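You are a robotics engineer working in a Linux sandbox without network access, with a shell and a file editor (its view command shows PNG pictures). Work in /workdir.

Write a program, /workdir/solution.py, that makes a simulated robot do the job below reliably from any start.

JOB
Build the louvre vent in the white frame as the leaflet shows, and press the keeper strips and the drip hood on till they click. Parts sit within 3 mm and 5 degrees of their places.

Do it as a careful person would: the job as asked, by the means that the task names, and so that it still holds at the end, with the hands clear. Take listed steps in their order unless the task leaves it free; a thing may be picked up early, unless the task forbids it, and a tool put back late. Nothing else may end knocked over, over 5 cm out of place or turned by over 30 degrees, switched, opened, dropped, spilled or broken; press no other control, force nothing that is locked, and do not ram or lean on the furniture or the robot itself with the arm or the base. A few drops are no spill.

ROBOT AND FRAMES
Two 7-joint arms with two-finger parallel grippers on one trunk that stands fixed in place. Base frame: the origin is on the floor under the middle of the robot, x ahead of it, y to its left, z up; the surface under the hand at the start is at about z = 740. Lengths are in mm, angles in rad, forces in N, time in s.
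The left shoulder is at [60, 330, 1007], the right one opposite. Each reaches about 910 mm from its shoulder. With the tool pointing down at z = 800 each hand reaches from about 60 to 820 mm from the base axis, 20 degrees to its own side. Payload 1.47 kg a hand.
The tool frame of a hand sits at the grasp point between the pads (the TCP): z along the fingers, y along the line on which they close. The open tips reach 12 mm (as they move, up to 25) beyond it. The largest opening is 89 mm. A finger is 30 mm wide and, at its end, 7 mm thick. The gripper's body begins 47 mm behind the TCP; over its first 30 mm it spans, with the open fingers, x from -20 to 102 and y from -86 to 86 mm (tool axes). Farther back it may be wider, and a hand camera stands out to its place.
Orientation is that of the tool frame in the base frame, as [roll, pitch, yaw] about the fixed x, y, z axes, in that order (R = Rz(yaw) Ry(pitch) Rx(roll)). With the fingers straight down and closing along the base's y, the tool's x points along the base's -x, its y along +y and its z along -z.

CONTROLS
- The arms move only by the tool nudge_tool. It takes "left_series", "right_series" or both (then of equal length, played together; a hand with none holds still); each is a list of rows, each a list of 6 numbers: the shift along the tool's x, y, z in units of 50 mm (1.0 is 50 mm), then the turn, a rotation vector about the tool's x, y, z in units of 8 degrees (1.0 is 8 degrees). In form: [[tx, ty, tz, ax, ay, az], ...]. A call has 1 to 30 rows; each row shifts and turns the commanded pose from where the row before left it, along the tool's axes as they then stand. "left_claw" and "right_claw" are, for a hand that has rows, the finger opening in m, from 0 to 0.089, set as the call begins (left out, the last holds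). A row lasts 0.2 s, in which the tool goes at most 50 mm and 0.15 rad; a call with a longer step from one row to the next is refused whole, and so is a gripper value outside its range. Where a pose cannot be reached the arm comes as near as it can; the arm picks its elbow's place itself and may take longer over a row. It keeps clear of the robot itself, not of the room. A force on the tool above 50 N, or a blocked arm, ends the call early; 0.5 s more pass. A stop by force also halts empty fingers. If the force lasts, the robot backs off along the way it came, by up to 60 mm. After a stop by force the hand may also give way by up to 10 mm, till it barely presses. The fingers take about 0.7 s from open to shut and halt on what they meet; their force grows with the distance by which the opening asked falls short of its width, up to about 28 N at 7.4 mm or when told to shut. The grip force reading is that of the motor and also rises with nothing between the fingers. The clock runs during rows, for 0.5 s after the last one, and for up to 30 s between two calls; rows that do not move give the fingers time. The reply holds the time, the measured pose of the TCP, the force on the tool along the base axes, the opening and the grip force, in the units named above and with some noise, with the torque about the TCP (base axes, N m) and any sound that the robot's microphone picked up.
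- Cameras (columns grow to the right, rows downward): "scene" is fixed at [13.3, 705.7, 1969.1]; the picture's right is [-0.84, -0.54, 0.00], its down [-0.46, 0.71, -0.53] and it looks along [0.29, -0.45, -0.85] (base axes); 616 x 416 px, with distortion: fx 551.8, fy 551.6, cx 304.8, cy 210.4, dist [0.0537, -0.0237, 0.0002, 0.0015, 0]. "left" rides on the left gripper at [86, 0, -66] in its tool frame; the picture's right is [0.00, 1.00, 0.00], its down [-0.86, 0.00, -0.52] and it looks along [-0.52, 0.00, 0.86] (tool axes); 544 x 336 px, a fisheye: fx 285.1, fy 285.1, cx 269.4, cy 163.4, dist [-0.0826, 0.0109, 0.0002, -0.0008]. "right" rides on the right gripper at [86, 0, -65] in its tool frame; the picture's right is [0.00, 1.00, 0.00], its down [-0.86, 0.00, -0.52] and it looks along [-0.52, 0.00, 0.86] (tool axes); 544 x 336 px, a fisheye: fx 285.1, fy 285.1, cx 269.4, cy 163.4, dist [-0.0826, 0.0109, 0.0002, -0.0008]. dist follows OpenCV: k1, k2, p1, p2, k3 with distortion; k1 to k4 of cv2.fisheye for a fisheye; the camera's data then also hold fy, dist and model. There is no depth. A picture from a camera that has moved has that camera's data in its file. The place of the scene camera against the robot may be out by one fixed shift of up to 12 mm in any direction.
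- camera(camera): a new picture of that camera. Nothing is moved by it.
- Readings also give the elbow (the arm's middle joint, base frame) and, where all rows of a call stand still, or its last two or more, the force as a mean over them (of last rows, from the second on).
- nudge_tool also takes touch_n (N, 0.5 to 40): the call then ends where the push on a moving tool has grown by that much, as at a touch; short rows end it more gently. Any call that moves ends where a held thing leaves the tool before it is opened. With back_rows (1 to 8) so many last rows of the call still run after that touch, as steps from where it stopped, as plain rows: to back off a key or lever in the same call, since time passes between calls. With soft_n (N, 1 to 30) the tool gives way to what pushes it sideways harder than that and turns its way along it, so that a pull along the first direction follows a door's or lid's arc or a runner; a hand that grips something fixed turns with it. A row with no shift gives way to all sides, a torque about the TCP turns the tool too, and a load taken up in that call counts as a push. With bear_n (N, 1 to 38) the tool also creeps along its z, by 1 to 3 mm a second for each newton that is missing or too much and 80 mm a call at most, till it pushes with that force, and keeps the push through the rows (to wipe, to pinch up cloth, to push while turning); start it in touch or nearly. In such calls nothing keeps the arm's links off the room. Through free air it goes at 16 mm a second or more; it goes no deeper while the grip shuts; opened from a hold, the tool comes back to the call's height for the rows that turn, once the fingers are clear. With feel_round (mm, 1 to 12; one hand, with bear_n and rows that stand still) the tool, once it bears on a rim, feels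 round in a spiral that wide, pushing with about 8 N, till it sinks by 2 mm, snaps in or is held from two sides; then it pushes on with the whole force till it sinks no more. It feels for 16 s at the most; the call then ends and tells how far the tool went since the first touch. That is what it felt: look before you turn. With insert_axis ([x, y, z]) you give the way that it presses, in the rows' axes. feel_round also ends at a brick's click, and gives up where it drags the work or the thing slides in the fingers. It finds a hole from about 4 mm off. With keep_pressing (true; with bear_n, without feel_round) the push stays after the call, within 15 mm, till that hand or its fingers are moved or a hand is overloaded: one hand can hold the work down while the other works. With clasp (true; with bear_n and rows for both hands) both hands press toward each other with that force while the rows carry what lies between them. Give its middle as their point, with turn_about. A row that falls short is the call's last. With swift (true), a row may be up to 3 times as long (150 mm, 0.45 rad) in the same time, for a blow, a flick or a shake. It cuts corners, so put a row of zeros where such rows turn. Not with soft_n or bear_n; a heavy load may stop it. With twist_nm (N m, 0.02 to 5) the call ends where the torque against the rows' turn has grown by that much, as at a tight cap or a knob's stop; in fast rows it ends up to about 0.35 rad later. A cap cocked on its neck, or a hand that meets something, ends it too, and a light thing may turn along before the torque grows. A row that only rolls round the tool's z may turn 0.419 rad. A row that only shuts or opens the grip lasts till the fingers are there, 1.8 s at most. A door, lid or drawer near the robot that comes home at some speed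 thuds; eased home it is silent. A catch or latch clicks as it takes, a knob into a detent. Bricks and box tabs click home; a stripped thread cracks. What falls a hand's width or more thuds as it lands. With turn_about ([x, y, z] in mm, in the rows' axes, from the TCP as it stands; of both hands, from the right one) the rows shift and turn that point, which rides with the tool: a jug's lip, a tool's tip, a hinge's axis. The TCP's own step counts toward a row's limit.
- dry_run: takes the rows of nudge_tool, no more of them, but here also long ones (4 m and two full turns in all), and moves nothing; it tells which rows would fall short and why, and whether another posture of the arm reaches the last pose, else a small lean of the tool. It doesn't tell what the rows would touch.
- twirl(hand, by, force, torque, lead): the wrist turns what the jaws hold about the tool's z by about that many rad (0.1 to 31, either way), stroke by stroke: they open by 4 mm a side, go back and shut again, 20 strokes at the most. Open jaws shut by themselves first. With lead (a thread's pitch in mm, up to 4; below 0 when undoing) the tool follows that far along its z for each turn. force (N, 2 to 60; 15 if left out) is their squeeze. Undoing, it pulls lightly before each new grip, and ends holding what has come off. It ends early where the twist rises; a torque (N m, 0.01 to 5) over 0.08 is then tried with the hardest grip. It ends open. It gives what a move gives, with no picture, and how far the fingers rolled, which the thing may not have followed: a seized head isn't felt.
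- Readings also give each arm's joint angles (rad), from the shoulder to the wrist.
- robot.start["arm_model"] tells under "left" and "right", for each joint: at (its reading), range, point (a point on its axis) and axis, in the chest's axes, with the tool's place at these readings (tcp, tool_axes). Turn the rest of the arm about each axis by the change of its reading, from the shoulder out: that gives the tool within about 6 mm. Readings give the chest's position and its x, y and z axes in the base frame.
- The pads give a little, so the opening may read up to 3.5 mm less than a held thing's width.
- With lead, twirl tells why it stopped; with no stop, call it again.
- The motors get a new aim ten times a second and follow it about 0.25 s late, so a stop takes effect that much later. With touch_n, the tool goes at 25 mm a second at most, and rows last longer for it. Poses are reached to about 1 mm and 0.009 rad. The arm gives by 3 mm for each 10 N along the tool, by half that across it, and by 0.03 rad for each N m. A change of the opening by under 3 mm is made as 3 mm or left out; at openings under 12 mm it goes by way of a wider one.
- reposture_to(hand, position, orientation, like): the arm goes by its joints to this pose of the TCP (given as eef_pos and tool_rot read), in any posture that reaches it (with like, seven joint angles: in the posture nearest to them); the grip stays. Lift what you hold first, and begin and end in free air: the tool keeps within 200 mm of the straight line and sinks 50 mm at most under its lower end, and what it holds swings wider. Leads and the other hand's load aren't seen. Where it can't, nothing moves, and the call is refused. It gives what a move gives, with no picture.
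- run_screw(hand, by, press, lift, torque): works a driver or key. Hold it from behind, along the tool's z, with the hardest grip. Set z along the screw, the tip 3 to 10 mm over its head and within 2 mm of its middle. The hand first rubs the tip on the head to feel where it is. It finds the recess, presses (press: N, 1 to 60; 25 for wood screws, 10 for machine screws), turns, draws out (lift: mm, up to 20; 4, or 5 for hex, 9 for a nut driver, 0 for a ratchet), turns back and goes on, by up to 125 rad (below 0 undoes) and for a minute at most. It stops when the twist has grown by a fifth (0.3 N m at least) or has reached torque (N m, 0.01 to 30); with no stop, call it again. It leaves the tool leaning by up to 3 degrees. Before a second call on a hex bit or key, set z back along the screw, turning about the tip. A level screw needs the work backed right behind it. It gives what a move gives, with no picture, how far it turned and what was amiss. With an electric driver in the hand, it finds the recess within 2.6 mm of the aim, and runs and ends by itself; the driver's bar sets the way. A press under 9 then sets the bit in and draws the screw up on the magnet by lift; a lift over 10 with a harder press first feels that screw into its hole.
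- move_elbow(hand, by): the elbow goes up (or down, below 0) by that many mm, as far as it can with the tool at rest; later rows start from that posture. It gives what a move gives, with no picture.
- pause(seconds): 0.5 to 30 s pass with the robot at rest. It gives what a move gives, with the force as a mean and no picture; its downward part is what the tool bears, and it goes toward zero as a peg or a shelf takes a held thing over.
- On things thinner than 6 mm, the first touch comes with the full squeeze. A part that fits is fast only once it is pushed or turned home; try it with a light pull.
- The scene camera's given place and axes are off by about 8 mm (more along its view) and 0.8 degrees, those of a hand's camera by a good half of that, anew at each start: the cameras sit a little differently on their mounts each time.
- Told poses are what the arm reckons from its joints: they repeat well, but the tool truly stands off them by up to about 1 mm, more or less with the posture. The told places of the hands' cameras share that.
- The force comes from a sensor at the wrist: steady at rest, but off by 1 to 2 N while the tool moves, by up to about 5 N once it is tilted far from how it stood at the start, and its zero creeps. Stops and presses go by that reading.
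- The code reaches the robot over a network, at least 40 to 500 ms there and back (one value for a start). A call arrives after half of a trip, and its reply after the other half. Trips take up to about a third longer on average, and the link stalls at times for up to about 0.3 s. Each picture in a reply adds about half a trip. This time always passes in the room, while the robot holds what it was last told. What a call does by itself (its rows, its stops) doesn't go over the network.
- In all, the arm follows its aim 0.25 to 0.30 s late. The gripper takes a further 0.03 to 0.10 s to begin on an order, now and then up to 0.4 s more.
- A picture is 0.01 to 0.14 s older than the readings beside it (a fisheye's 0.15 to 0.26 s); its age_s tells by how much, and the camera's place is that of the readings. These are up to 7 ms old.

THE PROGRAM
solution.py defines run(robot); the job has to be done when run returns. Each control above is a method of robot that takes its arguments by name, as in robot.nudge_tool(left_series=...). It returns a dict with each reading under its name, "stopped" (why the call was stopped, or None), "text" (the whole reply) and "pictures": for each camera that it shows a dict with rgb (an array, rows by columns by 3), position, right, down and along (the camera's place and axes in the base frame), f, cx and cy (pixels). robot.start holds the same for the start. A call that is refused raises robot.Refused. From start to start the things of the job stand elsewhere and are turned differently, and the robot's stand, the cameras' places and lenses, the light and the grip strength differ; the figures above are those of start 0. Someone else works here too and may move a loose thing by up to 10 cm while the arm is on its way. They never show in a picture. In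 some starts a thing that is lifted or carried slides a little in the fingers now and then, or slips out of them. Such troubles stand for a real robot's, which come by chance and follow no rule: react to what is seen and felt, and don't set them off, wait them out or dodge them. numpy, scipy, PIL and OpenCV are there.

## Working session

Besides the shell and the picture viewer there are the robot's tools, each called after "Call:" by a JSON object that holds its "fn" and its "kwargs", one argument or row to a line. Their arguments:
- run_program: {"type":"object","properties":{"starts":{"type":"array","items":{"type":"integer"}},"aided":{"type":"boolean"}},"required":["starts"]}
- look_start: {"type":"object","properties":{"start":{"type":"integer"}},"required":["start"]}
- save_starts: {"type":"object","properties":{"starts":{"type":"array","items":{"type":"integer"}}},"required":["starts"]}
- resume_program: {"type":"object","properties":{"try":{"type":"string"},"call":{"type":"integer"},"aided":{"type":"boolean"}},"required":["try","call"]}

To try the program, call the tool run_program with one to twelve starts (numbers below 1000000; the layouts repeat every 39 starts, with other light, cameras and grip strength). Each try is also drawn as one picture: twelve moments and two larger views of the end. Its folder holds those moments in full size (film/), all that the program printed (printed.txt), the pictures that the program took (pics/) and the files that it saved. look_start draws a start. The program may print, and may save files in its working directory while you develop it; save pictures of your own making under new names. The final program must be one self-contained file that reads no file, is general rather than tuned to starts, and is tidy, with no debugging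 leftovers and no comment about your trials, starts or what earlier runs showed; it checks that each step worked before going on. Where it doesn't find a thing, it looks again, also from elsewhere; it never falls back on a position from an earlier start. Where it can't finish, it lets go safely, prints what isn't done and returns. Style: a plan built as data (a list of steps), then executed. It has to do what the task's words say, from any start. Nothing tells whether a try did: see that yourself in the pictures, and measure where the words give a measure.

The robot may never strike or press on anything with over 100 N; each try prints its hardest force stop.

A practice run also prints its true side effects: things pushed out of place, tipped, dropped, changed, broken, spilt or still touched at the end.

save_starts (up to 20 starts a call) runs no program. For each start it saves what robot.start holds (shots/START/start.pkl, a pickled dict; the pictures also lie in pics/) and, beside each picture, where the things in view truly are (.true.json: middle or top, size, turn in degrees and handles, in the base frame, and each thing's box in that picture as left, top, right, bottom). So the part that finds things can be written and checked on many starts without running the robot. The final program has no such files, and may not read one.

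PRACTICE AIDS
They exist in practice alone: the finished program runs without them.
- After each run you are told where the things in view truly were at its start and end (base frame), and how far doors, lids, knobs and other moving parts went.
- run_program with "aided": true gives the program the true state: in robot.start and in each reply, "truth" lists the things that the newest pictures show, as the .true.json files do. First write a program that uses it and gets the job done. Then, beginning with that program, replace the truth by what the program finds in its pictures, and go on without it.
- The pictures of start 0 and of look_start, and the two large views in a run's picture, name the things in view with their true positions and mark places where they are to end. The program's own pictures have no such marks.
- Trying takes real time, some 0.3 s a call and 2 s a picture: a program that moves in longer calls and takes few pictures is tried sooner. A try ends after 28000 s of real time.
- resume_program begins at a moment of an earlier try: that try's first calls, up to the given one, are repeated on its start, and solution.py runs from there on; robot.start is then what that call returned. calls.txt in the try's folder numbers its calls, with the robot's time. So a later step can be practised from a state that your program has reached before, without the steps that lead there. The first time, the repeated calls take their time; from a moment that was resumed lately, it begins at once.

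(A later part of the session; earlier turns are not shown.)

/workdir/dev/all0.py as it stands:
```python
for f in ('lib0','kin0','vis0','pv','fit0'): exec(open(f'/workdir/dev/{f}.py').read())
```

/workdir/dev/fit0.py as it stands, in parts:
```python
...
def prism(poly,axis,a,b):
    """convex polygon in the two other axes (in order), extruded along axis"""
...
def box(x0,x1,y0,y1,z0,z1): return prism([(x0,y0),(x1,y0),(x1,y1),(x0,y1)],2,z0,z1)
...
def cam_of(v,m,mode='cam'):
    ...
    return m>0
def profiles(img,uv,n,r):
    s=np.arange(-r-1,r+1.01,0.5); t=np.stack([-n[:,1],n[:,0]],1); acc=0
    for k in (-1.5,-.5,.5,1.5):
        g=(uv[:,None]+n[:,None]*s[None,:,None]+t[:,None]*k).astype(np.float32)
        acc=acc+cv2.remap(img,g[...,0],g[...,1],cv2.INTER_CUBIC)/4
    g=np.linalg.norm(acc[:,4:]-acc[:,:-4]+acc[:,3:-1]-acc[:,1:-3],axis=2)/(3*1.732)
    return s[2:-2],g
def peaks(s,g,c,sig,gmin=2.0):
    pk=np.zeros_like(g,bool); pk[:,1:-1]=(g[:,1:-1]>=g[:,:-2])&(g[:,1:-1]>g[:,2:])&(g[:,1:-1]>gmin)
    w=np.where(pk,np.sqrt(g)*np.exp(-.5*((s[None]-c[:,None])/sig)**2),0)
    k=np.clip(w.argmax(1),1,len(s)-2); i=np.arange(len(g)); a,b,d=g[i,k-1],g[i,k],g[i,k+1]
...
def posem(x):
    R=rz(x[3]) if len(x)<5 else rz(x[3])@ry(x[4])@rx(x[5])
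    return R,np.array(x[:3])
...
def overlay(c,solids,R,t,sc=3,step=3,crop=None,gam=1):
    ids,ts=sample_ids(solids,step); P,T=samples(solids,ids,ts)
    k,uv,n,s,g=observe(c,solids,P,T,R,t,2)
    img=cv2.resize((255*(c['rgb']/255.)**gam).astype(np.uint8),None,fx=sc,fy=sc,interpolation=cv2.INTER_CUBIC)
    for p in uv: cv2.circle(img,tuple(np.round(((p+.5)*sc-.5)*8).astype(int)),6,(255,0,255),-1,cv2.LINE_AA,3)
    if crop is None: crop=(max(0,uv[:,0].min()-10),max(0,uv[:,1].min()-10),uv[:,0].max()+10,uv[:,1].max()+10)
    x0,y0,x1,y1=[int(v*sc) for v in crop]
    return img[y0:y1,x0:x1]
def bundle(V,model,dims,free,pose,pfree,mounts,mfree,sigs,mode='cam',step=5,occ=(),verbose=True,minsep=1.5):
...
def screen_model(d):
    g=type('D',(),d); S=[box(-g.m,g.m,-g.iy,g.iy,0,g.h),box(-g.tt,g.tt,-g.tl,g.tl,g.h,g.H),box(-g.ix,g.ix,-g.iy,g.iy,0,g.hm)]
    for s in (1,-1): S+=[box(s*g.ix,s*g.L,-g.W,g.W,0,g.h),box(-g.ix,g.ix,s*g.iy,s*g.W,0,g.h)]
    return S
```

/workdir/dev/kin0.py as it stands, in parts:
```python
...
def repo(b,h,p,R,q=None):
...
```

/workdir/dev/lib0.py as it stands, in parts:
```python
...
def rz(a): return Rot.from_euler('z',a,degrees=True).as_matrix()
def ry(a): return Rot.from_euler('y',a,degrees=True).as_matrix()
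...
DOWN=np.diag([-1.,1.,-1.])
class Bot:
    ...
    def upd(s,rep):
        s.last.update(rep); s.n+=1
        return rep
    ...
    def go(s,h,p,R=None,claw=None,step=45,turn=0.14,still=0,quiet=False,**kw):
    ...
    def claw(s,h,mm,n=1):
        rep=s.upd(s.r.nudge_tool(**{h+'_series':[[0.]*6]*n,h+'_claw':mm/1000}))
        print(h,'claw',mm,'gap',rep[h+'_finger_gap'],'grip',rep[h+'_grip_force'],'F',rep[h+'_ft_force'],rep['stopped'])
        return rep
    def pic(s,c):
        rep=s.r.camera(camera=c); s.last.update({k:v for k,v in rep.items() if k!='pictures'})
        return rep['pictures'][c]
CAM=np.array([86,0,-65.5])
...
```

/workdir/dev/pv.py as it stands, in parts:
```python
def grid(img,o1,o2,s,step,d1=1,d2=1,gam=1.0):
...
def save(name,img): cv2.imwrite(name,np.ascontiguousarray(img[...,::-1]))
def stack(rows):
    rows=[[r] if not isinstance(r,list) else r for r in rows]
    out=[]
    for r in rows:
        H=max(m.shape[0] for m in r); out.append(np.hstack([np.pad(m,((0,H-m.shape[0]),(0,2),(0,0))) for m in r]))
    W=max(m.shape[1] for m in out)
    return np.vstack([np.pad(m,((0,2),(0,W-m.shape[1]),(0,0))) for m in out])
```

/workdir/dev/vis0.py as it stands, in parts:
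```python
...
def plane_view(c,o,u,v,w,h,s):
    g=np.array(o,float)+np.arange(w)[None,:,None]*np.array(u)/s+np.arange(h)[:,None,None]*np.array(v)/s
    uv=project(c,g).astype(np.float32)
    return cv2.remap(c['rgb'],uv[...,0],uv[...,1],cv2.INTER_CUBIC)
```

View /workdir/tmp/a.png

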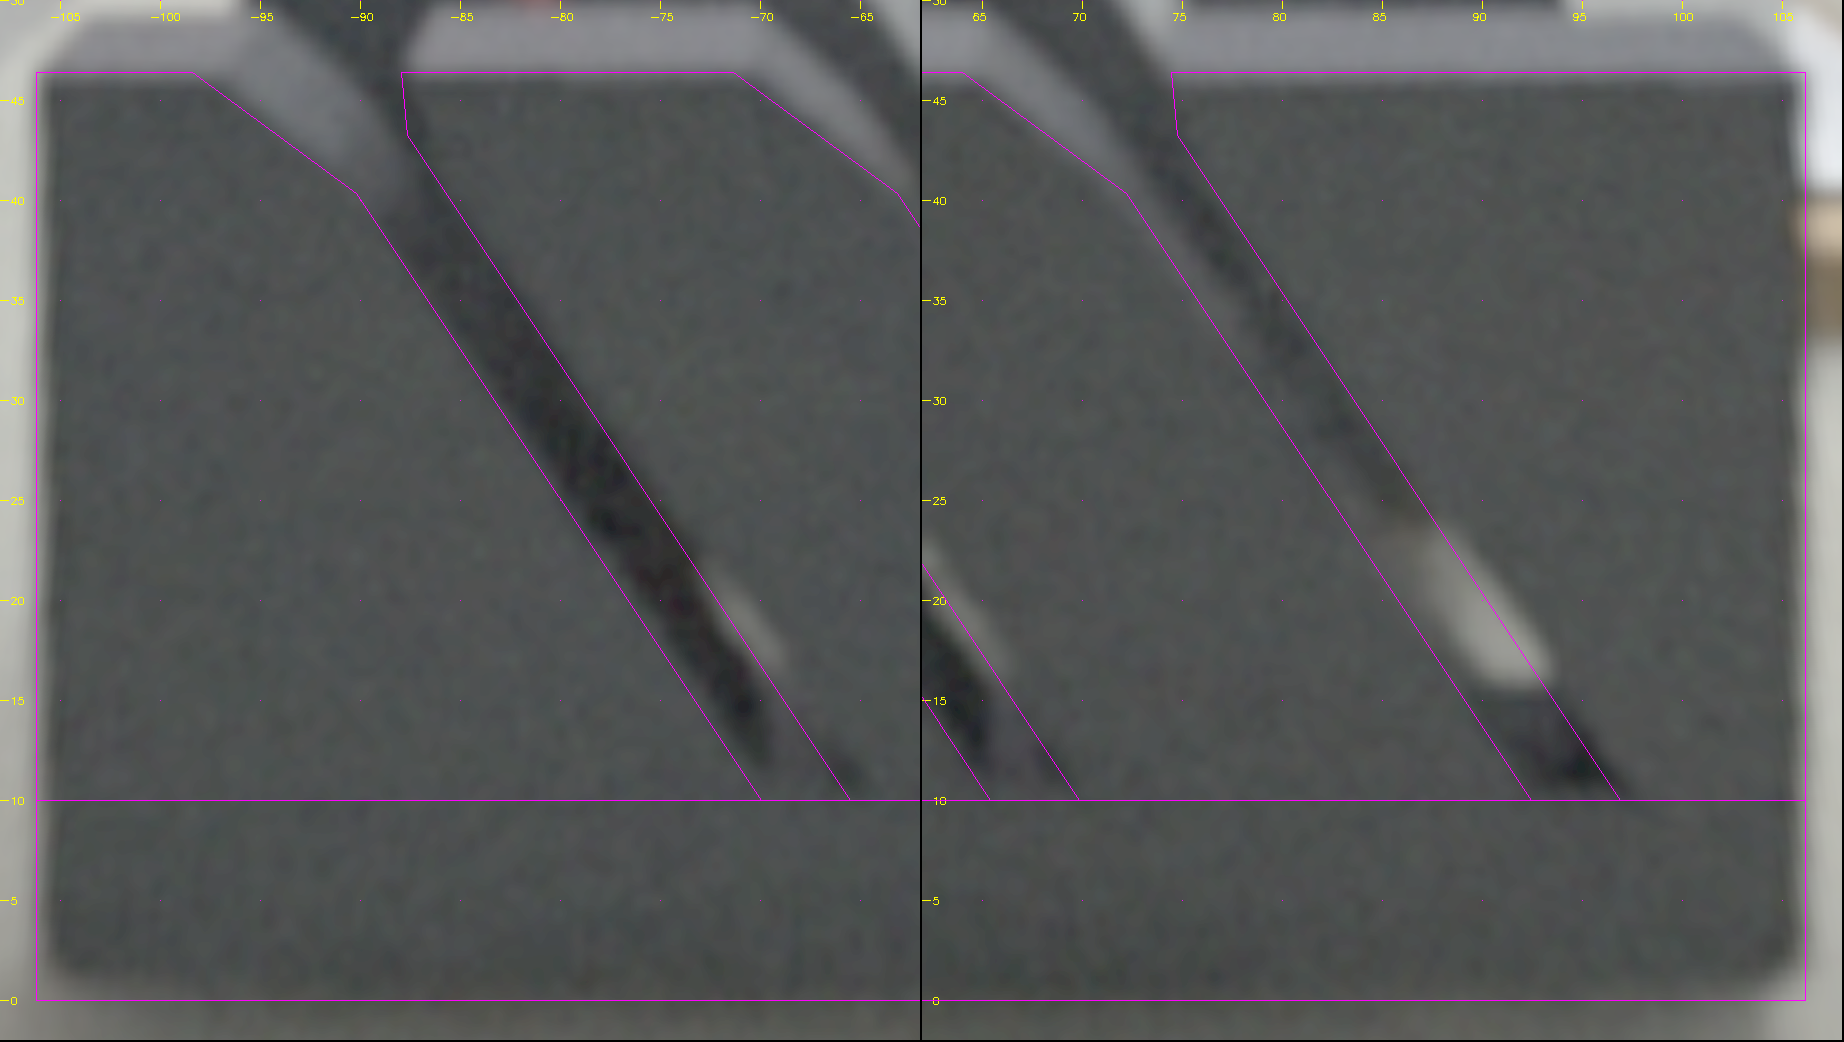

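```bash
cd /workdir; python3 - <<'E'
s=open('dev/fit0.py').read()
s=s.replace("""    g=np.linalg.norm(acc[:,4:]-acc[:,:-4]+acc[:,3:-1]-acc[:,1:-3],axis=2)/(3*1.732)
    return""","""    g=np.linalg.norm(acc[:,4:]-acc[:,:-4]+acc[:,3:-1]-acc[:,1:-3],axis=2)/(3*1.732)
    if GAM!=1:
        lin=(np.maximum(acc,0)/255)**GAM; gl=np.linalg.norm(lin[:,4:]-lin[:,:-4]+lin[:,3:-1]-lin[:,1:-3],axis=2)/(3*1.732)
        g=gl*255/GAM/(np.maximum(acc.mean((1,2)),20)[:,None]/255)**(GAM-1)
    return""").replace("def profiles","GAM=2.2\ndef profiles")
s+='''
def hood_model(d):
    g=type('D',(),d)
    return [box(-g.L,g.L,g.y0,g.y3,g.zs,g.H),box(-g.L,g.L,g.y0,g.y1,0,g.zs),box(-g.L,g.L,g.y2,g.y3,0,g.zs),
            prism([(g.y3,g.H),(g.y4,g.z4),(g.y4-1.4,g.z4-1.4),(g.y3-1.4,g.H-1.4)],0,-g.L,g.L)]
def bar_model(d):
    g=type('D',(),d); return [box(-g.L,g.L,-g.W,g.W,0,g.H)]
'''
open('dev/fit0.py','w').write(s)
E
cat > tmp/k.py <<'E'
exec(open('dev/all0.py').read())
V=pickle.load(open('runs/008_start1/views.pkl','rb'))
D,pose,M=pickle.load(open('tmp/f3.pkl','rb'))
C=lambda i: cam_of(V[i],M[V[i]['h']],'eef')
W=[V[i] for i in list(range(12))+list(range(26,32))]
D,pose,M=bundle(W,frame_model,D,list(D),pose,[0,1,3],M,list(range(6)),[1,1],mode='eef')
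pickle.dump((D,pose,M),open('tmp/f4.pkl','wb'))
d=dict(L=106.5,t=6,H=46.5,zb=10.5,ang=34,x0=-92,p=27,w=3.8,ca=5,cb=6,fa=0.5,fb=0.35)
occ=[box(476,586,-94,-10,740,744),box(476,586,-94,-85,740,758),box(476,586,-71,-33,740,758),box(476,586,-19,-10,740,758),box(425,638,-32,-20,744,790)]
W=[V[i] for i in range(12,18)]
d,p,_=bundle(W,comb_model,d,['L','t','H','ang','x0','p','w'],[531,-78.4,744.5,0],[0,1,2,3],M,[],[1.5,1,1],mode='eef',occ=occ,step=3)
d=dict(L=106,W=78,ix=97,iy=69,m=5,h=3,hm=1.5,tt=1.5,tl=18,H=17)
d,p,_=bundle(V[18:22],screen_model,d,[],[520,-265,740,157],[0,1,3],M,[],[3,2],mode='eef',step=3)
d,p,_=bundle(V[18:22],screen_model,d,['L','W','ix','iy','m','h','tt','tl','H'],p,[0,1,3],M,[],[2,1.5,1,1],mode='eef',step=3)
R,t=posem(p); im1=overlay(C(19),screen_model(d),R,t,4,2,crop=(190,120,350,220),gam=.6)
d=dict(L=74,y0=-12.5,y1=-9.5,y2=-6,y3=-3,y4=12.5,z4=1.5,H=14.5,zs=11)
d,p,_=bundle(V[22:26],hood_model,d,[],[746,-222,740,14],[0,1,3],M,[],[3,2],mode='eef',step=3)
d,p,_=bundle(V[22:26],hood_model,d,['L','y3','y4','z4','H'],p,[0,1,3],M,[],[2,1.5,1,1],mode='eef',step=3)
R,t=posem(p); s=24
im2=grid(plane_view(C(22),R@[-d['L'],16,19]+t,-R[:,1],[0,0,-1],32*s,22*s,s),16,19,s,2,-1,-1,0.6)
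d=dict(L=106,W=9.5,H=12)
d,p,_=bundle([V[i] for i in (32,33,37,38)],bar_model,d,['L','W','H'],[660,409,740,96],[0,1,3],M,[],[3,2,1,1],mode='eef',step=3)
d=dict(L=94,W=1.5,H=38)
d,p,_=bundle([V[i] for i in (32,33,34,35)],bar_model,d,['L','W','H'],[431,405,745,90],[0,1,3],M,[],[2,1,1],mode='eef',step=3,occ=[box(415,429,345,465,740,760),box(433,459,345,465,740,760),box(459.5,462.5,311,499,745,783)])
save('tmp/a.png',stack([[im1,im2],[cv2.resize(V[34]['pic']['rgb'][::-1,::-1][90:220,170:370],None,fx=3.2,fy=3.2,interpolation=cv2.INTER_CUBIC),cv2.resize(V[38]['pic']['rgb'][::-1,::-1][130:230,120:270],None,fx=4,fy=4,interpolation=cv2.INTER_CUBIC)]]))
E
time python3 tmp/k.py
```

```text
n 9588 med 0.19 pose [566.14 134.73 740.     0.02] {'left': array([-0.32,  1.62, -6.55, -1.82,  0.4 , -0.41,  0.  ,  0.  ,  0.  ]), 'right': array([ 3.71, -4.79,  3.72, -0.09, -0.93, -2.75,  0.  ,  0.  ,  0.  ])}
{'bx': 134.9, 'by': 122.75, 'bz': 9.5, 'fz': 12.9, 'fx': 127.0, 'fy': 114.84, 'wx': 95.22, 'wy': 69.13, 'ix': 107.19, 'ox': 110.08, 'iy': 95.16, 'oy': 98.03, 'h1': 59.07, 'h3': 58.93, 'h2': 38.87, 'rx': 130.83, 'ry': 59.61, 'rz': 34.76}
[0.16 0.17 0.25 0.21 0.19 0.17 0.14 0.18 0.23 0.17 0.26 0.15 0.25 0.18 0.17 0.18 0.25 0.22]
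n 1434 med 0.235 pose [531.06 -78.47 744.26   0.06] {'right': array([ 3.71, -4.79,  3.72, -0.09, -0.93, -2.75,  0.  ,  0.  ,  0.  ])}
{'L': 106.53, 't': 6.02, 'H': 46.91, 'ang': 33.53, 'x0': -91.45, 'p': 27.0, 'w': 3.99}
[0.26 0.34 0.16 0.28 0.2  0.23]
n 1838 med 0.637 pose [ 520.28 -264.75  740.    156.58] {'right': array([ 3.71, -4.79,  3.72, -0.09, -0.93, -2.75,  0.  ,  0.  ,  0.  ])}
{}
[0.2  1.39 1.53 0.56]
n 2186 med 0.185 pose [ 519.87 -265.51  740.    156.59] {'right': array([ 3.71, -4.79,  3.72, -0.09, -0.93, -2.75,  0.  ,  0.  ,  0.  ])}
{'L': 105.61, 'W': 77.79, 'ix': 96.12, 'iy': 68.02, 'm': 4.98, 'h': 4.98, 'tt': 1.61, 'tl': 20.02, 'H': 16.6}
[0.17 0.2  0.18 0.21]
n 648 med 0.181 pose [ 746.05 -221.74  740.     13.81] {'right': array([ 3.71, -4.79,  3.72, -0.09, -0.93, -2.75,  0.  ,  0.  ,  0.  ])}
{}
[0.17 0.1  0.35 0.23]
n 647 med 0.144 pose [ 745.98 -221.67  740.     13.8 ] {'right': array([ 3.71, -4.79,  3.72, -0.09, -0.93, -2.75,  0.  ,  0.  ,  0.  ])}
{'L': 74.05, 'y3': -3.12, 'y4': 12.21, 'z4': 2.16, 'H': 14.77}
[0.13 0.12 0.21 0.14]
n 697 med 0.2 pose [659.62 408.94 740.    96.21] {'left': array([-0.32,  1.62, -6.55, -1.82,  0.4 , -0.41,  0.  ,  0.  ,  0.  ])}
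{'L': 105.4, 'W': 9.14, 'H': 12.37}
[0.14 0.43 0.16 0.16]
n 349 med 0.126 pose [431.32 404.66 745.    90.1 ] {'left': array([-0.32,  1.62, -6.55, -1.82,  0.4 , -0.41,  0.  ,  0.  ,  0.  ])}
{'L': 94.37, 'W': 0.93, 'H': 39.63}
[0.08 0.25 0.43 0.09]
real	0m8.732s
user	0m13.598s
sys	0m0.325s
```

View /workdir/tmp/a.png

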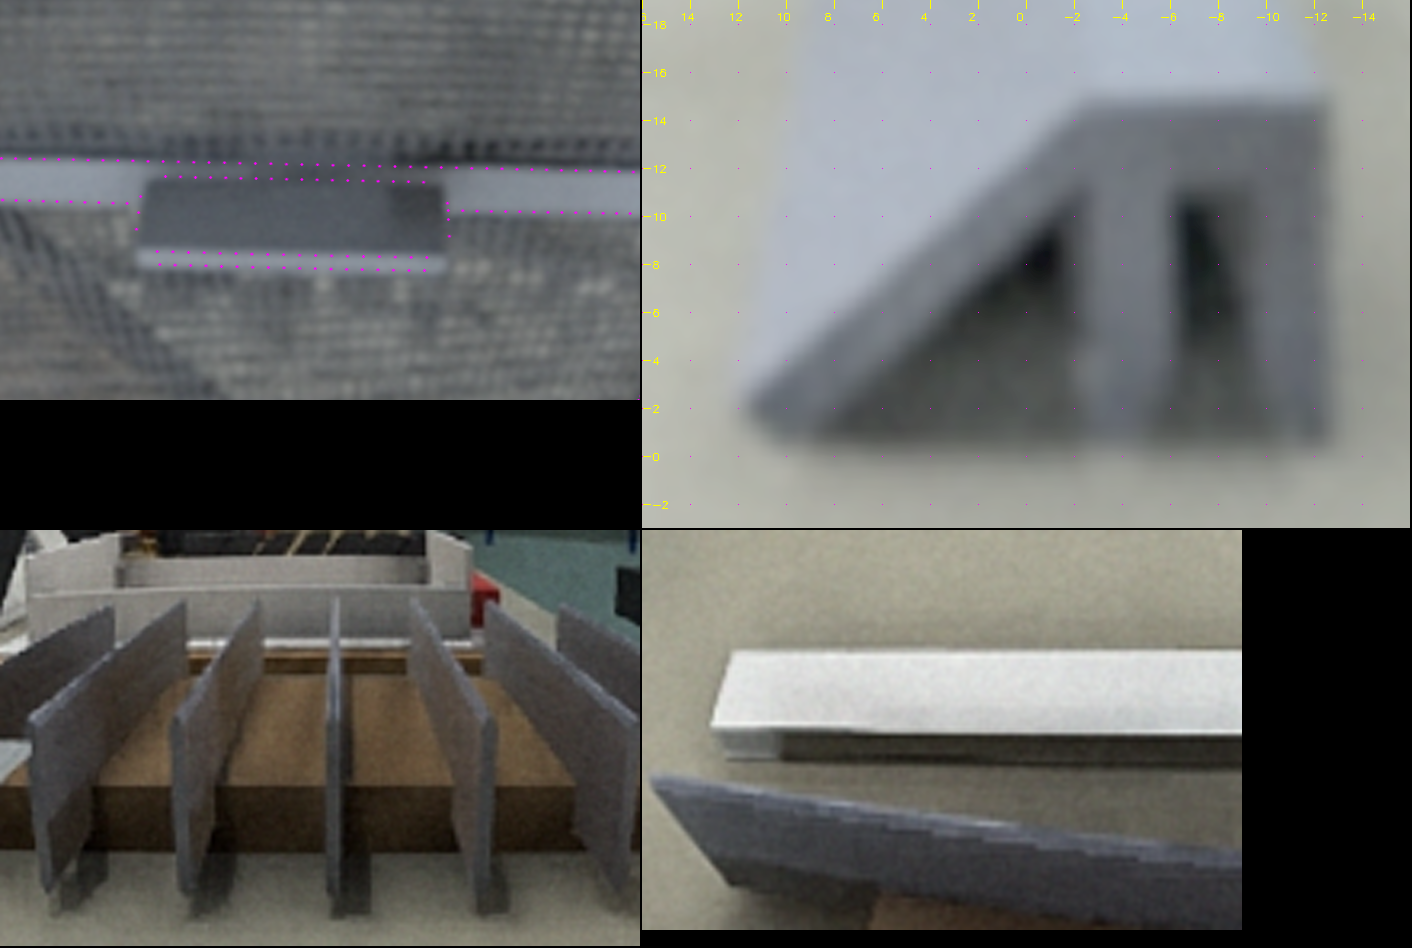

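```bash
cd /workdir; cat > dev/e6.py <<'E'
def snap(b,h,tag):
    b.upd(b.r.pause(seconds=0.6)); pic=b.pic(h)
    b.views.append(dict(h=h,pic=pic,pose=b.pose(h),q=b.last[h+'_joint angles'],tag=tag,gap=b.last[h+'_finger_gap'],other=b.pose('left' if h=='right' else 'right'),ogap=b.last[('left' if h=='right' else 'right')+'_finger_gap']))
def run(robot):
    b=Bot(robot)
    repo(b,'right',[450,-300,1050],DOWN)
    repo(b,'left',[520,130,960],rz(-90)@DOWN)
    R=rz(90)@ry(-50)@DOWN; al=R@np.array([-0.516,0,0.8566])
    repo(b,'right',np.array([520,130,985.])-al*260-R@CAM,R)
    for g in (89,40,25,14,0):
        b.claw('left',g,3); snap(b,'right',g); snap(b,'left',g)
    repo(b,'left',[520,130,960],rz(180)@DOWN); snap(b,'right','side')
    repo(b,'left',[520,130,960],rz(90)@DOWN); snap(b,'right','cam')
    repo(b,'right',[450,-300,1050],DOWN)
    repo(b,'left',[330,330,850],rz(-90)@DOWN)
    for g in (0,14,25,40,89):
        b.go('left',[350,300,785],quiet=True); b.claw('left',g,3)
        rep=b.go('left',[350,300,745],touch_n=3,step=2)
        print(rep['text'] if g==0 else '', rep['left_eef_pos'])
        rep=b.upd(robot.pause(seconds=0.6)); print('   ',rep['left_eef_pos'],rep['left_ft_force'])
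    pickle.dump(b.views,open('views.pkl','wb'))
E
cat dev/lib0.py dev/kin0.py dev/e6.py > solution.py
```

```text
(no output)
```

Call:
{"fn": "run_program", "kwargs": {
  "starts": [1]
}}

```text
start 1: the program ran to its end; ended at 90 s after 56 calls; force stops 0; side effects: none; picture: runs/009_start1/film.png
truly, at the start (base frame, mm): insect screen middle [520.0, -265.0, 748.0], turned 67.0 degrees; black slat comb middle [531.0, -26.0, 767.0], turned -90.0 degrees; black slat comb middle [531.0, -78.0, 767.0], turned -90.0 degrees; louvre slat middle [431.0, 405.0, 764.0], turned -90.0 degrees; louvre slat middle [461.0, 405.0, 764.0], turned -90.0 degrees; louvre slat middle [491.0, 405.0, 764.0], turned -90.0 degrees; louvre slat middle [521.0, 405.0, 764.0], turned -90.0 degrees; louvre slat middle [551.0, 405.0, 764.0], turned -90.0 degrees; louvre slat middle [581.0, 405.0, 764.0], turned -90.0 degrees; louvre slat middle [611.0, 405.0, 764.0], turned -90.0 degrees; white keeper strip middle [660.0, 409.0, 746.0], turned 6.0 degrees; white keeper strip middle [767.0, 430.0, 746.0], turned -23.0 degrees; drip hood middle [746.0, -222.0, 747.0], turned 14.0 degrees; label middle [579.0, 665.0, 815.0], turned -90.0 degrees
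truly, at the end (base frame, mm): insect screen middle [520.0, -265.0, 748.0], turned 67.0 degrees; black slat comb middle [531.0, -26.0, 767.0], turned -90.0 degrees; black slat comb middle [531.0, -78.0, 767.0], turned -90.0 degrees; louvre slat middle [431.0, 405.0, 764.0], turned -90.0 degrees; louvre slat middle [461.0, 405.0, 764.0], turned -90.0 degrees; louvre slat middle [491.0, 405.0, 764.0], turned -90.0 degrees; louvre slat middle [521.0, 405.0, 764.0], turned -90.0 degrees; louvre slat middle [551.0, 405.0, 764.0], turned -90.0 degrees; louvre slat middle [581.0, 405.0, 764.0], turned -90.0 degrees; louvre slat middle [611.0, 405.0, 764.0], turned -90.0 degrees; white keeper strip middle [660.0, 409.0, 746.0], turned 6.0 degrees; white keeper strip middle [767.0, 430.0, 746.0], turned -23.0 degrees; drip hood middle [746.0, -222.0, 747.0], turned 14.0 degrees
t claw 0 gap 0.0 grip 22.5 F [0.3, 0.2, 0.0] None
left go [350. 300. 745.] err [ 0.2 -0.6  0.9] rot [0. 0. 0.] F [0.3, -0.1, -0.1] gap 0.0 None t 58.8
time_s: 58.8
left_eef_pos: [350.2, 299.4, 745.9]
left_tool_rot: [3.14, 0.002, 1.567]
left_ft_force: [0.3, -0.1, -0.1]
left_torque: [0.02, 0.04, 0.01]
left_finger_gap: 0.0
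left_grip_force: 23.1
left_joint angles: [0.016, -0.019, 0.093, 2.883, 0.01, 0.276, 1.663]
left_elbow: [106.9, 324.0, 1300.9]
right_eef_pos: [450.0, -299.8, 1049.9]
right_tool_rot: [3.138, 0.002, 3.138]
right_ft_force: [0.3, -0.3, 0.3]
right_torque: [0.02, 0.04, 0.0]
right_finger_gap: 88.8
right_grip_force: 0.0
right_joint angles: [1.318, -0.621, -0.946, 2.082, -0.492, 1.466, -2.613]
right_elbow: [64.9, -481.8, 1263.0]
left joints allow a turn about the tool's z of: [4.712, -1.396]
chest position: [0.0, 0.1, 1007.0]
chest axes: [[1.0, 0.0, -0.0001], [0.0, 1.0, 0.0], [0.0001, 0.0, 1.0]] [350.2, 299.4, 745.9]
    [350.2, 299.4, 746.0] [0.3, 0.1, 0.0]
left claw 14 gap 14.0 grip 0.1 F [0.3, -0.1, -0.2] None
left go [350. 300. 745.] err [-0.2  0.3 12.1] rot [0. 0. 0.] F [0.1, 0.1, 0.6] gap 14.0 stopped in row 16 (left hand): the force on the tool changed by as much as was asked; the commanded pose now lies on the row's line, as far along as the tool got t 66.4
 [349.8, 300.3, 757.1]
    [349.9, 300.2, 757.2] [0.3, -0.1, -0.1]
left claw 25 gap 24.8 grip 0.0 F [0.1, 0.0, -0.1] None
left go [350. 300. 745.] err [ 0.4  0.1 19.9] rot [0. 0. 0.] F [0.1, 0.1, 1.1] gap 24.8 stopped in row 13 (left hand): the force on the tool changed by as much as was asked; the commanded pose now lies on the row's line, as far along as the tool got t 73.3
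 [350.4, 300.1, 764.9]
    [350.6, 300.1, 764.9] [0.1, 0.0, 0.1]
left claw 40 gap 40.0 grip 0.1 F [0.2, -0.1, -0.1] None
left go [350. 300. 745.] err [-0.4 -0.2 18.9] rot [0. 0. 0.] F [-0.3, 0.2, 1.1] gap 40.0 stopped in row 13 (left hand): the force on the tool changed by as much as was asked; the commanded pose now lies on the row's line, as far along as the tool got t 80.3
 [349.6, 299.8, 763.9]
    [349.8, 299.7, 763.9] [0.0, 0.0, 0.2]
left claw 89 gap 88.8 grip 0.0 F [0.3, -0.1, -0.3] None
left go [350. 300. 745.] err [0.  0.4 6.8] rot [-0.   -0.    0.11] F [-0.3, 0.2, 0.8] gap 88.8 stopped in row 20 (left hand): the force on the tool changed by as much as was asked; the commanded pose now lies on the row's line, as far along as the tool got t 88.9
 [350.0, 300.4, 751.8]
    [350.3, 300.3, 751.8] [0.1, 0.2, 0.4]
```

```bash
cd /workdir; ls; ls dev runs tmp; wc -l dev/*.py; cat dev/lib0.py dev/kin0.py
```

```text
dev
pics
runs
shots
solution.py
start0
tmp
dev:
all0.py
crop.py
e1.py
e2.py
e3.py
e4.py
e5.py
e6.py
fit0.py
kin0.py
lib0.py
mont.py
pv.py
vis0.py

runs:
002_start1
004_start0
005_start0
006_start0
007_start1
008_start1
009_start1

tmp:
a.png
b.png
c.png
f1.pkl
f2.pkl
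f3.pkl
f4.pkl
k.py
lst.py
    1 dev/all0.py
   13 dev/crop.py
   17 dev/e1.py
   29 dev/e2.py
   23 dev/e3.py
   14 dev/e4.py
   19 dev/e5.py
   21 dev/e6.py
  169 dev/fit0.py
   73 dev/kin0.py
   58 dev/lib0.py
   15 dev/mont.py
   19 dev/pv.py
   16 dev/vis0.py
  487 total
import numpy as np, math, pickle, os
from scipy.spatial.transform import Rotation as Rot
np.set_printoptions(precision=2, suppress=True, linewidth=160)
def rz(a): return Rot.from_euler('z',a,degrees=True).as_matrix()
def ry(a): return Rot.from_euler('y',a,degrees=True).as_matrix()
def rx(a): return Rot.from_euler('x',a,degrees=True).as_matrix()
DOWN=np.diag([-1.,1.,-1.])
class Bot:
    def __init__(s,robot):
        s.r=robot; s.last=dict(robot.start); s.n=0
    def upd(s,rep):
        s.last.update(rep); s.n+=1
        return rep
    def pose(s,h):
        return np.array(s.last[h+'_eef_pos'],float), Rot.from_euler('xyz',s.last[h+'_tool_rot']).as_matrix()
    def rows(s,p0,R0,p1,R1,step=45,turn=0.14,nmin=1):
        rv=Rot.from_matrix(R0.T@R1).as_rotvec()
        n=max(nmin,int(math.ceil(np.linalg.norm(p1-p0)/step)),int(math.ceil(np.linalg.norm(rv)/turn)))
        out=[];R=R0
        dR=Rot.from_rotvec(rv/n).as_matrix()
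        for i in range(n):
            out.append([float(v) for v in list(R.T@(p1-p0)/n/50)+list(rv/n/math.radians(8))])
            R=R@dR
        return out
    def go(s,h,p,R=None,claw=None,step=45,turn=0.14,still=0,quiet=False,**kw):
        p0,R0=s.pose(h)
        if R is None: R=R0
        p=np.array(p,float)
        rows=s.rows(p0,R0,p,R,step,turn)+[[0.]*6]*still
        while rows:
            a={h+'_series':rows[:30]}; rows=rows[30:]
            if claw is not None: a[h+'_claw']=claw/1000
            rep=s.upd(s.r.nudge_tool(**a,**kw))
            if rep['stopped']: break
        p1,R1=s.pose(h)
        if not quiet: print(h,'go',p,'err',p1-p,'rot',np.degrees(Rot.from_matrix(R1@R.T).as_rotvec()),'F',rep[h+'_ft_force'],'gap',rep[h+'_finger_gap'],rep['stopped'],'t',rep['time_s'])
        return rep
    def claw(s,h,mm,n=1):
        rep=s.upd(s.r.nudge_tool(**{h+'_series':[[0.]*6]*n,h+'_claw':mm/1000}))
        print(h,'claw',mm,'gap',rep[h+'_finger_gap'],'grip',rep[h+'_grip_force'],'F',rep[h+'_ft_force'],rep['stopped'])
        return rep
    def pic(s,c):
        rep=s.r.camera(camera=c); s.last.update({k:v for k,v in rep.items() if k!='pictures'})
        return rep['pictures'][c]
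CAM=np.array([86,0,-65.5])
def look(b,h,tgt,az,el,d,claw=None):
    """camera looks along azimuth az (0=+x), el degrees below level"""
    R=rz(az)@ry(-(58.9-el))@DOWN
    al=R@np.array([-0.516,0,0.8566])
    cam=np.array(tgt,float)-al*d
    p=cam-R@CAM
    p0,R0=b.pose(h)
    zs=max(p[2],p0[2],900)
    if p0[2]<zs-1: b.go(h,[p0[0],p0[1],zs],quiet=True)
    b.go(h,[p[0],p[1],zs],R,quiet=True,claw=claw)
    b.go(h,p,R,still=1)
    print('   j',b.last[h+'_joint angles'])
    return b.pic(h)
UPPER=np.array([52.5,0,293.]); FORE=np.array([-77.5,0,342.5]); WRIST=np.array([-76.,0,97.]); TOOL=149.8
LO=np.array([-3.054,-2.024,-3.054,-0.052,-3.054,-1.658,-3.054]); HI=np.array([3.054,2.059,3.054,3.159,3.054,3.106,3.054])
SH={'left':np.array([60,330,1007.]),'right':np.array([60,-330,1007.])}
SG={'left':np.array([-1,1,-1,1,-1,1,-1.]),'right':np.ones(7)}
def Rz(a):
    a=np.asarray(a,float);c,s,o,z=np.cos(a),np.sin(a),np.ones_like(a),np.zeros_like(a)
    return np.stack([c,-s,z,s,c,z,z,z,o],-1).reshape(a.shape+(3,3))
def Ry(a):
    a=np.asarray(a,float);c,s,o,z=np.cos(a),np.sin(a),np.ones_like(a),np.zeros_like(a)
    return np.stack([c,z,s,z,o,z,-s,z,c],-1).reshape(a.shape+(3,3))
def fk(h,q):
    q=np.asarray(q,float)*SG[h]
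    R3=Rz(q[...,0])@Ry(q[...,1])@Rz(q[...,2]); E=SH[h]+R3@UPPER
    R4=R3@Ry(q[...,3]); W=E+R4@FORE
    R6=R4@Rz(q[...,4])@Ry(q[...,5]); R=R6@Rz(q[...,6]+np.pi)
    return W+R6@WRIST+R[...,2]*TOOL,R,E,W
def wrap(a): return (a+np.pi)%(2*np.pi)-np.pi
def ik_all(h,p,R,n=240):
    q7=np.linspace(-3.05,3.05,n)
    R6=R@Rz(-q7-np.pi); d=p-R[:,2]*TOOL-R6@WRIST-SH[h]
    a,b=np.linalg.norm(UPPER),np.linalg.norm(FORE)
    c=((d**2).sum(1)-a*a-b*b)/(2*a*b)
    q4=math.atan2(UPPER[0],UPPER[2])-math.atan2(FORE[0],FORE[2])+np.arccos(np.clip(c,-1,1))
    d4=Ry(-q4)@UPPER+FORE; d6=np.einsum('nji,nj->ni',R6,d)
    s5=-d6[:,1]/d4[:,0]; ok=(abs(c)<1)&(abs(s5)<1)
    q7,R6,q4,d4,d6,s5=[v[ok] for v in (q7,R6,q4,d4,d6,s5)]
    out=[]
    for q5 in (np.arcsin(s5),wrap(np.pi-np.arcsin(s5))):
        q6=wrap(np.arctan2(np.cos(q5)*d4[:,0],d4[:,2])-np.arctan2(d6[:,0],d6[:,2]))
        R3=R6@Ry(-q6)@Rz(-q5)@Ry(-q4)
        for s in (1,-1):
            q2=s*np.arccos(np.clip(R3[:,2,2],-1,1))
            q1=np.arctan2(s*R3[:,1,2],s*R3[:,0,2]); q3=np.arctan2(s*R3[:,2,1],-s*R3[:,2,0])
            out.append(np.stack([q1,q2,q3,q4,q5,q6,q7],1))
    q=np.concatenate(out)*SG[h]
    return q[((q>LO)&(q<HI)).all(1)]
def cost(h,q):
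    _,_,E,W=fk(h,q)
    m=np.minimum(q-LO,HI-q)
    return (np.maximum(0,0.5-m)**2).sum(-1)*20+0.3*q[...,2]**2+0.3*q[...,4]**2+0.1*q[...,0]**2+(np.maximum(0,1200-E[...,2])/150)**2+3*np.maximum(0,0.9-q[...,3])
def best(h,p,R):
    q=ik_all(h,np.asarray(p,float),R)
    if not len(q): return None
    return q[np.argmin(cost(h,q))]
def repo(b,h,p,R,q=None):
    if q is None: q=best(h,p,R)
    if q is None: print('NO IK',p); return None
    t=b.last['time_s']
    try:
        rep=b.upd(b.r.reposture_to(hand=h,position=[float(v) for v in p],orientation=[float(v) for v in Rot.from_matrix(R).as_euler('xyz')],like=[float(v) for v in q]))
    except b.r.Refused as e:
        print('refused',p,q,e); return None
    p1,R1=b.pose(h)
    print(h,'repo',np.array(p),'err',p1-p,'rot',np.degrees(Rot.from_matrix(R1@R.T).as_rotvec()),'q',q,'dq',np.array(rep[h+'_joint angles'])-q,rep['stopped'],'dt %.1f'%(rep['time_s']-t))
    return rep
def view(b,h,tgt,az,el,d,roll=0):
    R=rz(az)@ry(-(58.9-el))@DOWN
    al=R@np.array([-0.516,0,0.8566])
    R=Rot.from_rotvec(al*math.radians(roll)).as_matrix()@R
    p=np.array(tgt,float)-al*d-R@CAM
    p0,R0=b.pose(h)
    up=np.array([0,0,max(0,930-p[2])])
    q=best(h,p,R)
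    if q is None: print('NOIK',tgt,az,el); return
    if p0[2]<925: b.go(h,[p0[0],p0[1],930],quiet=True)
    qs=ik_all(h,p+up,R)
    if not len(qs): print('NOIK2'); return
    if repo(b,h,p+up,R,qs[np.argmin(((qs-q)**2).sum(1))]) is None: return
    if up[2]>0: b.go(h,p,R,quiet=True)
    b.upd(b.r.pause(seconds=0.8))
    pic=b.pic(h)
    b.views.append(dict(h=h,pic=pic,pose=b.pose(h),q=b.last[h+'_joint angles'],tag=(tgt,az,el,d),gap=b.last[h+'_finger_gap']))
Bot.views=[]
```

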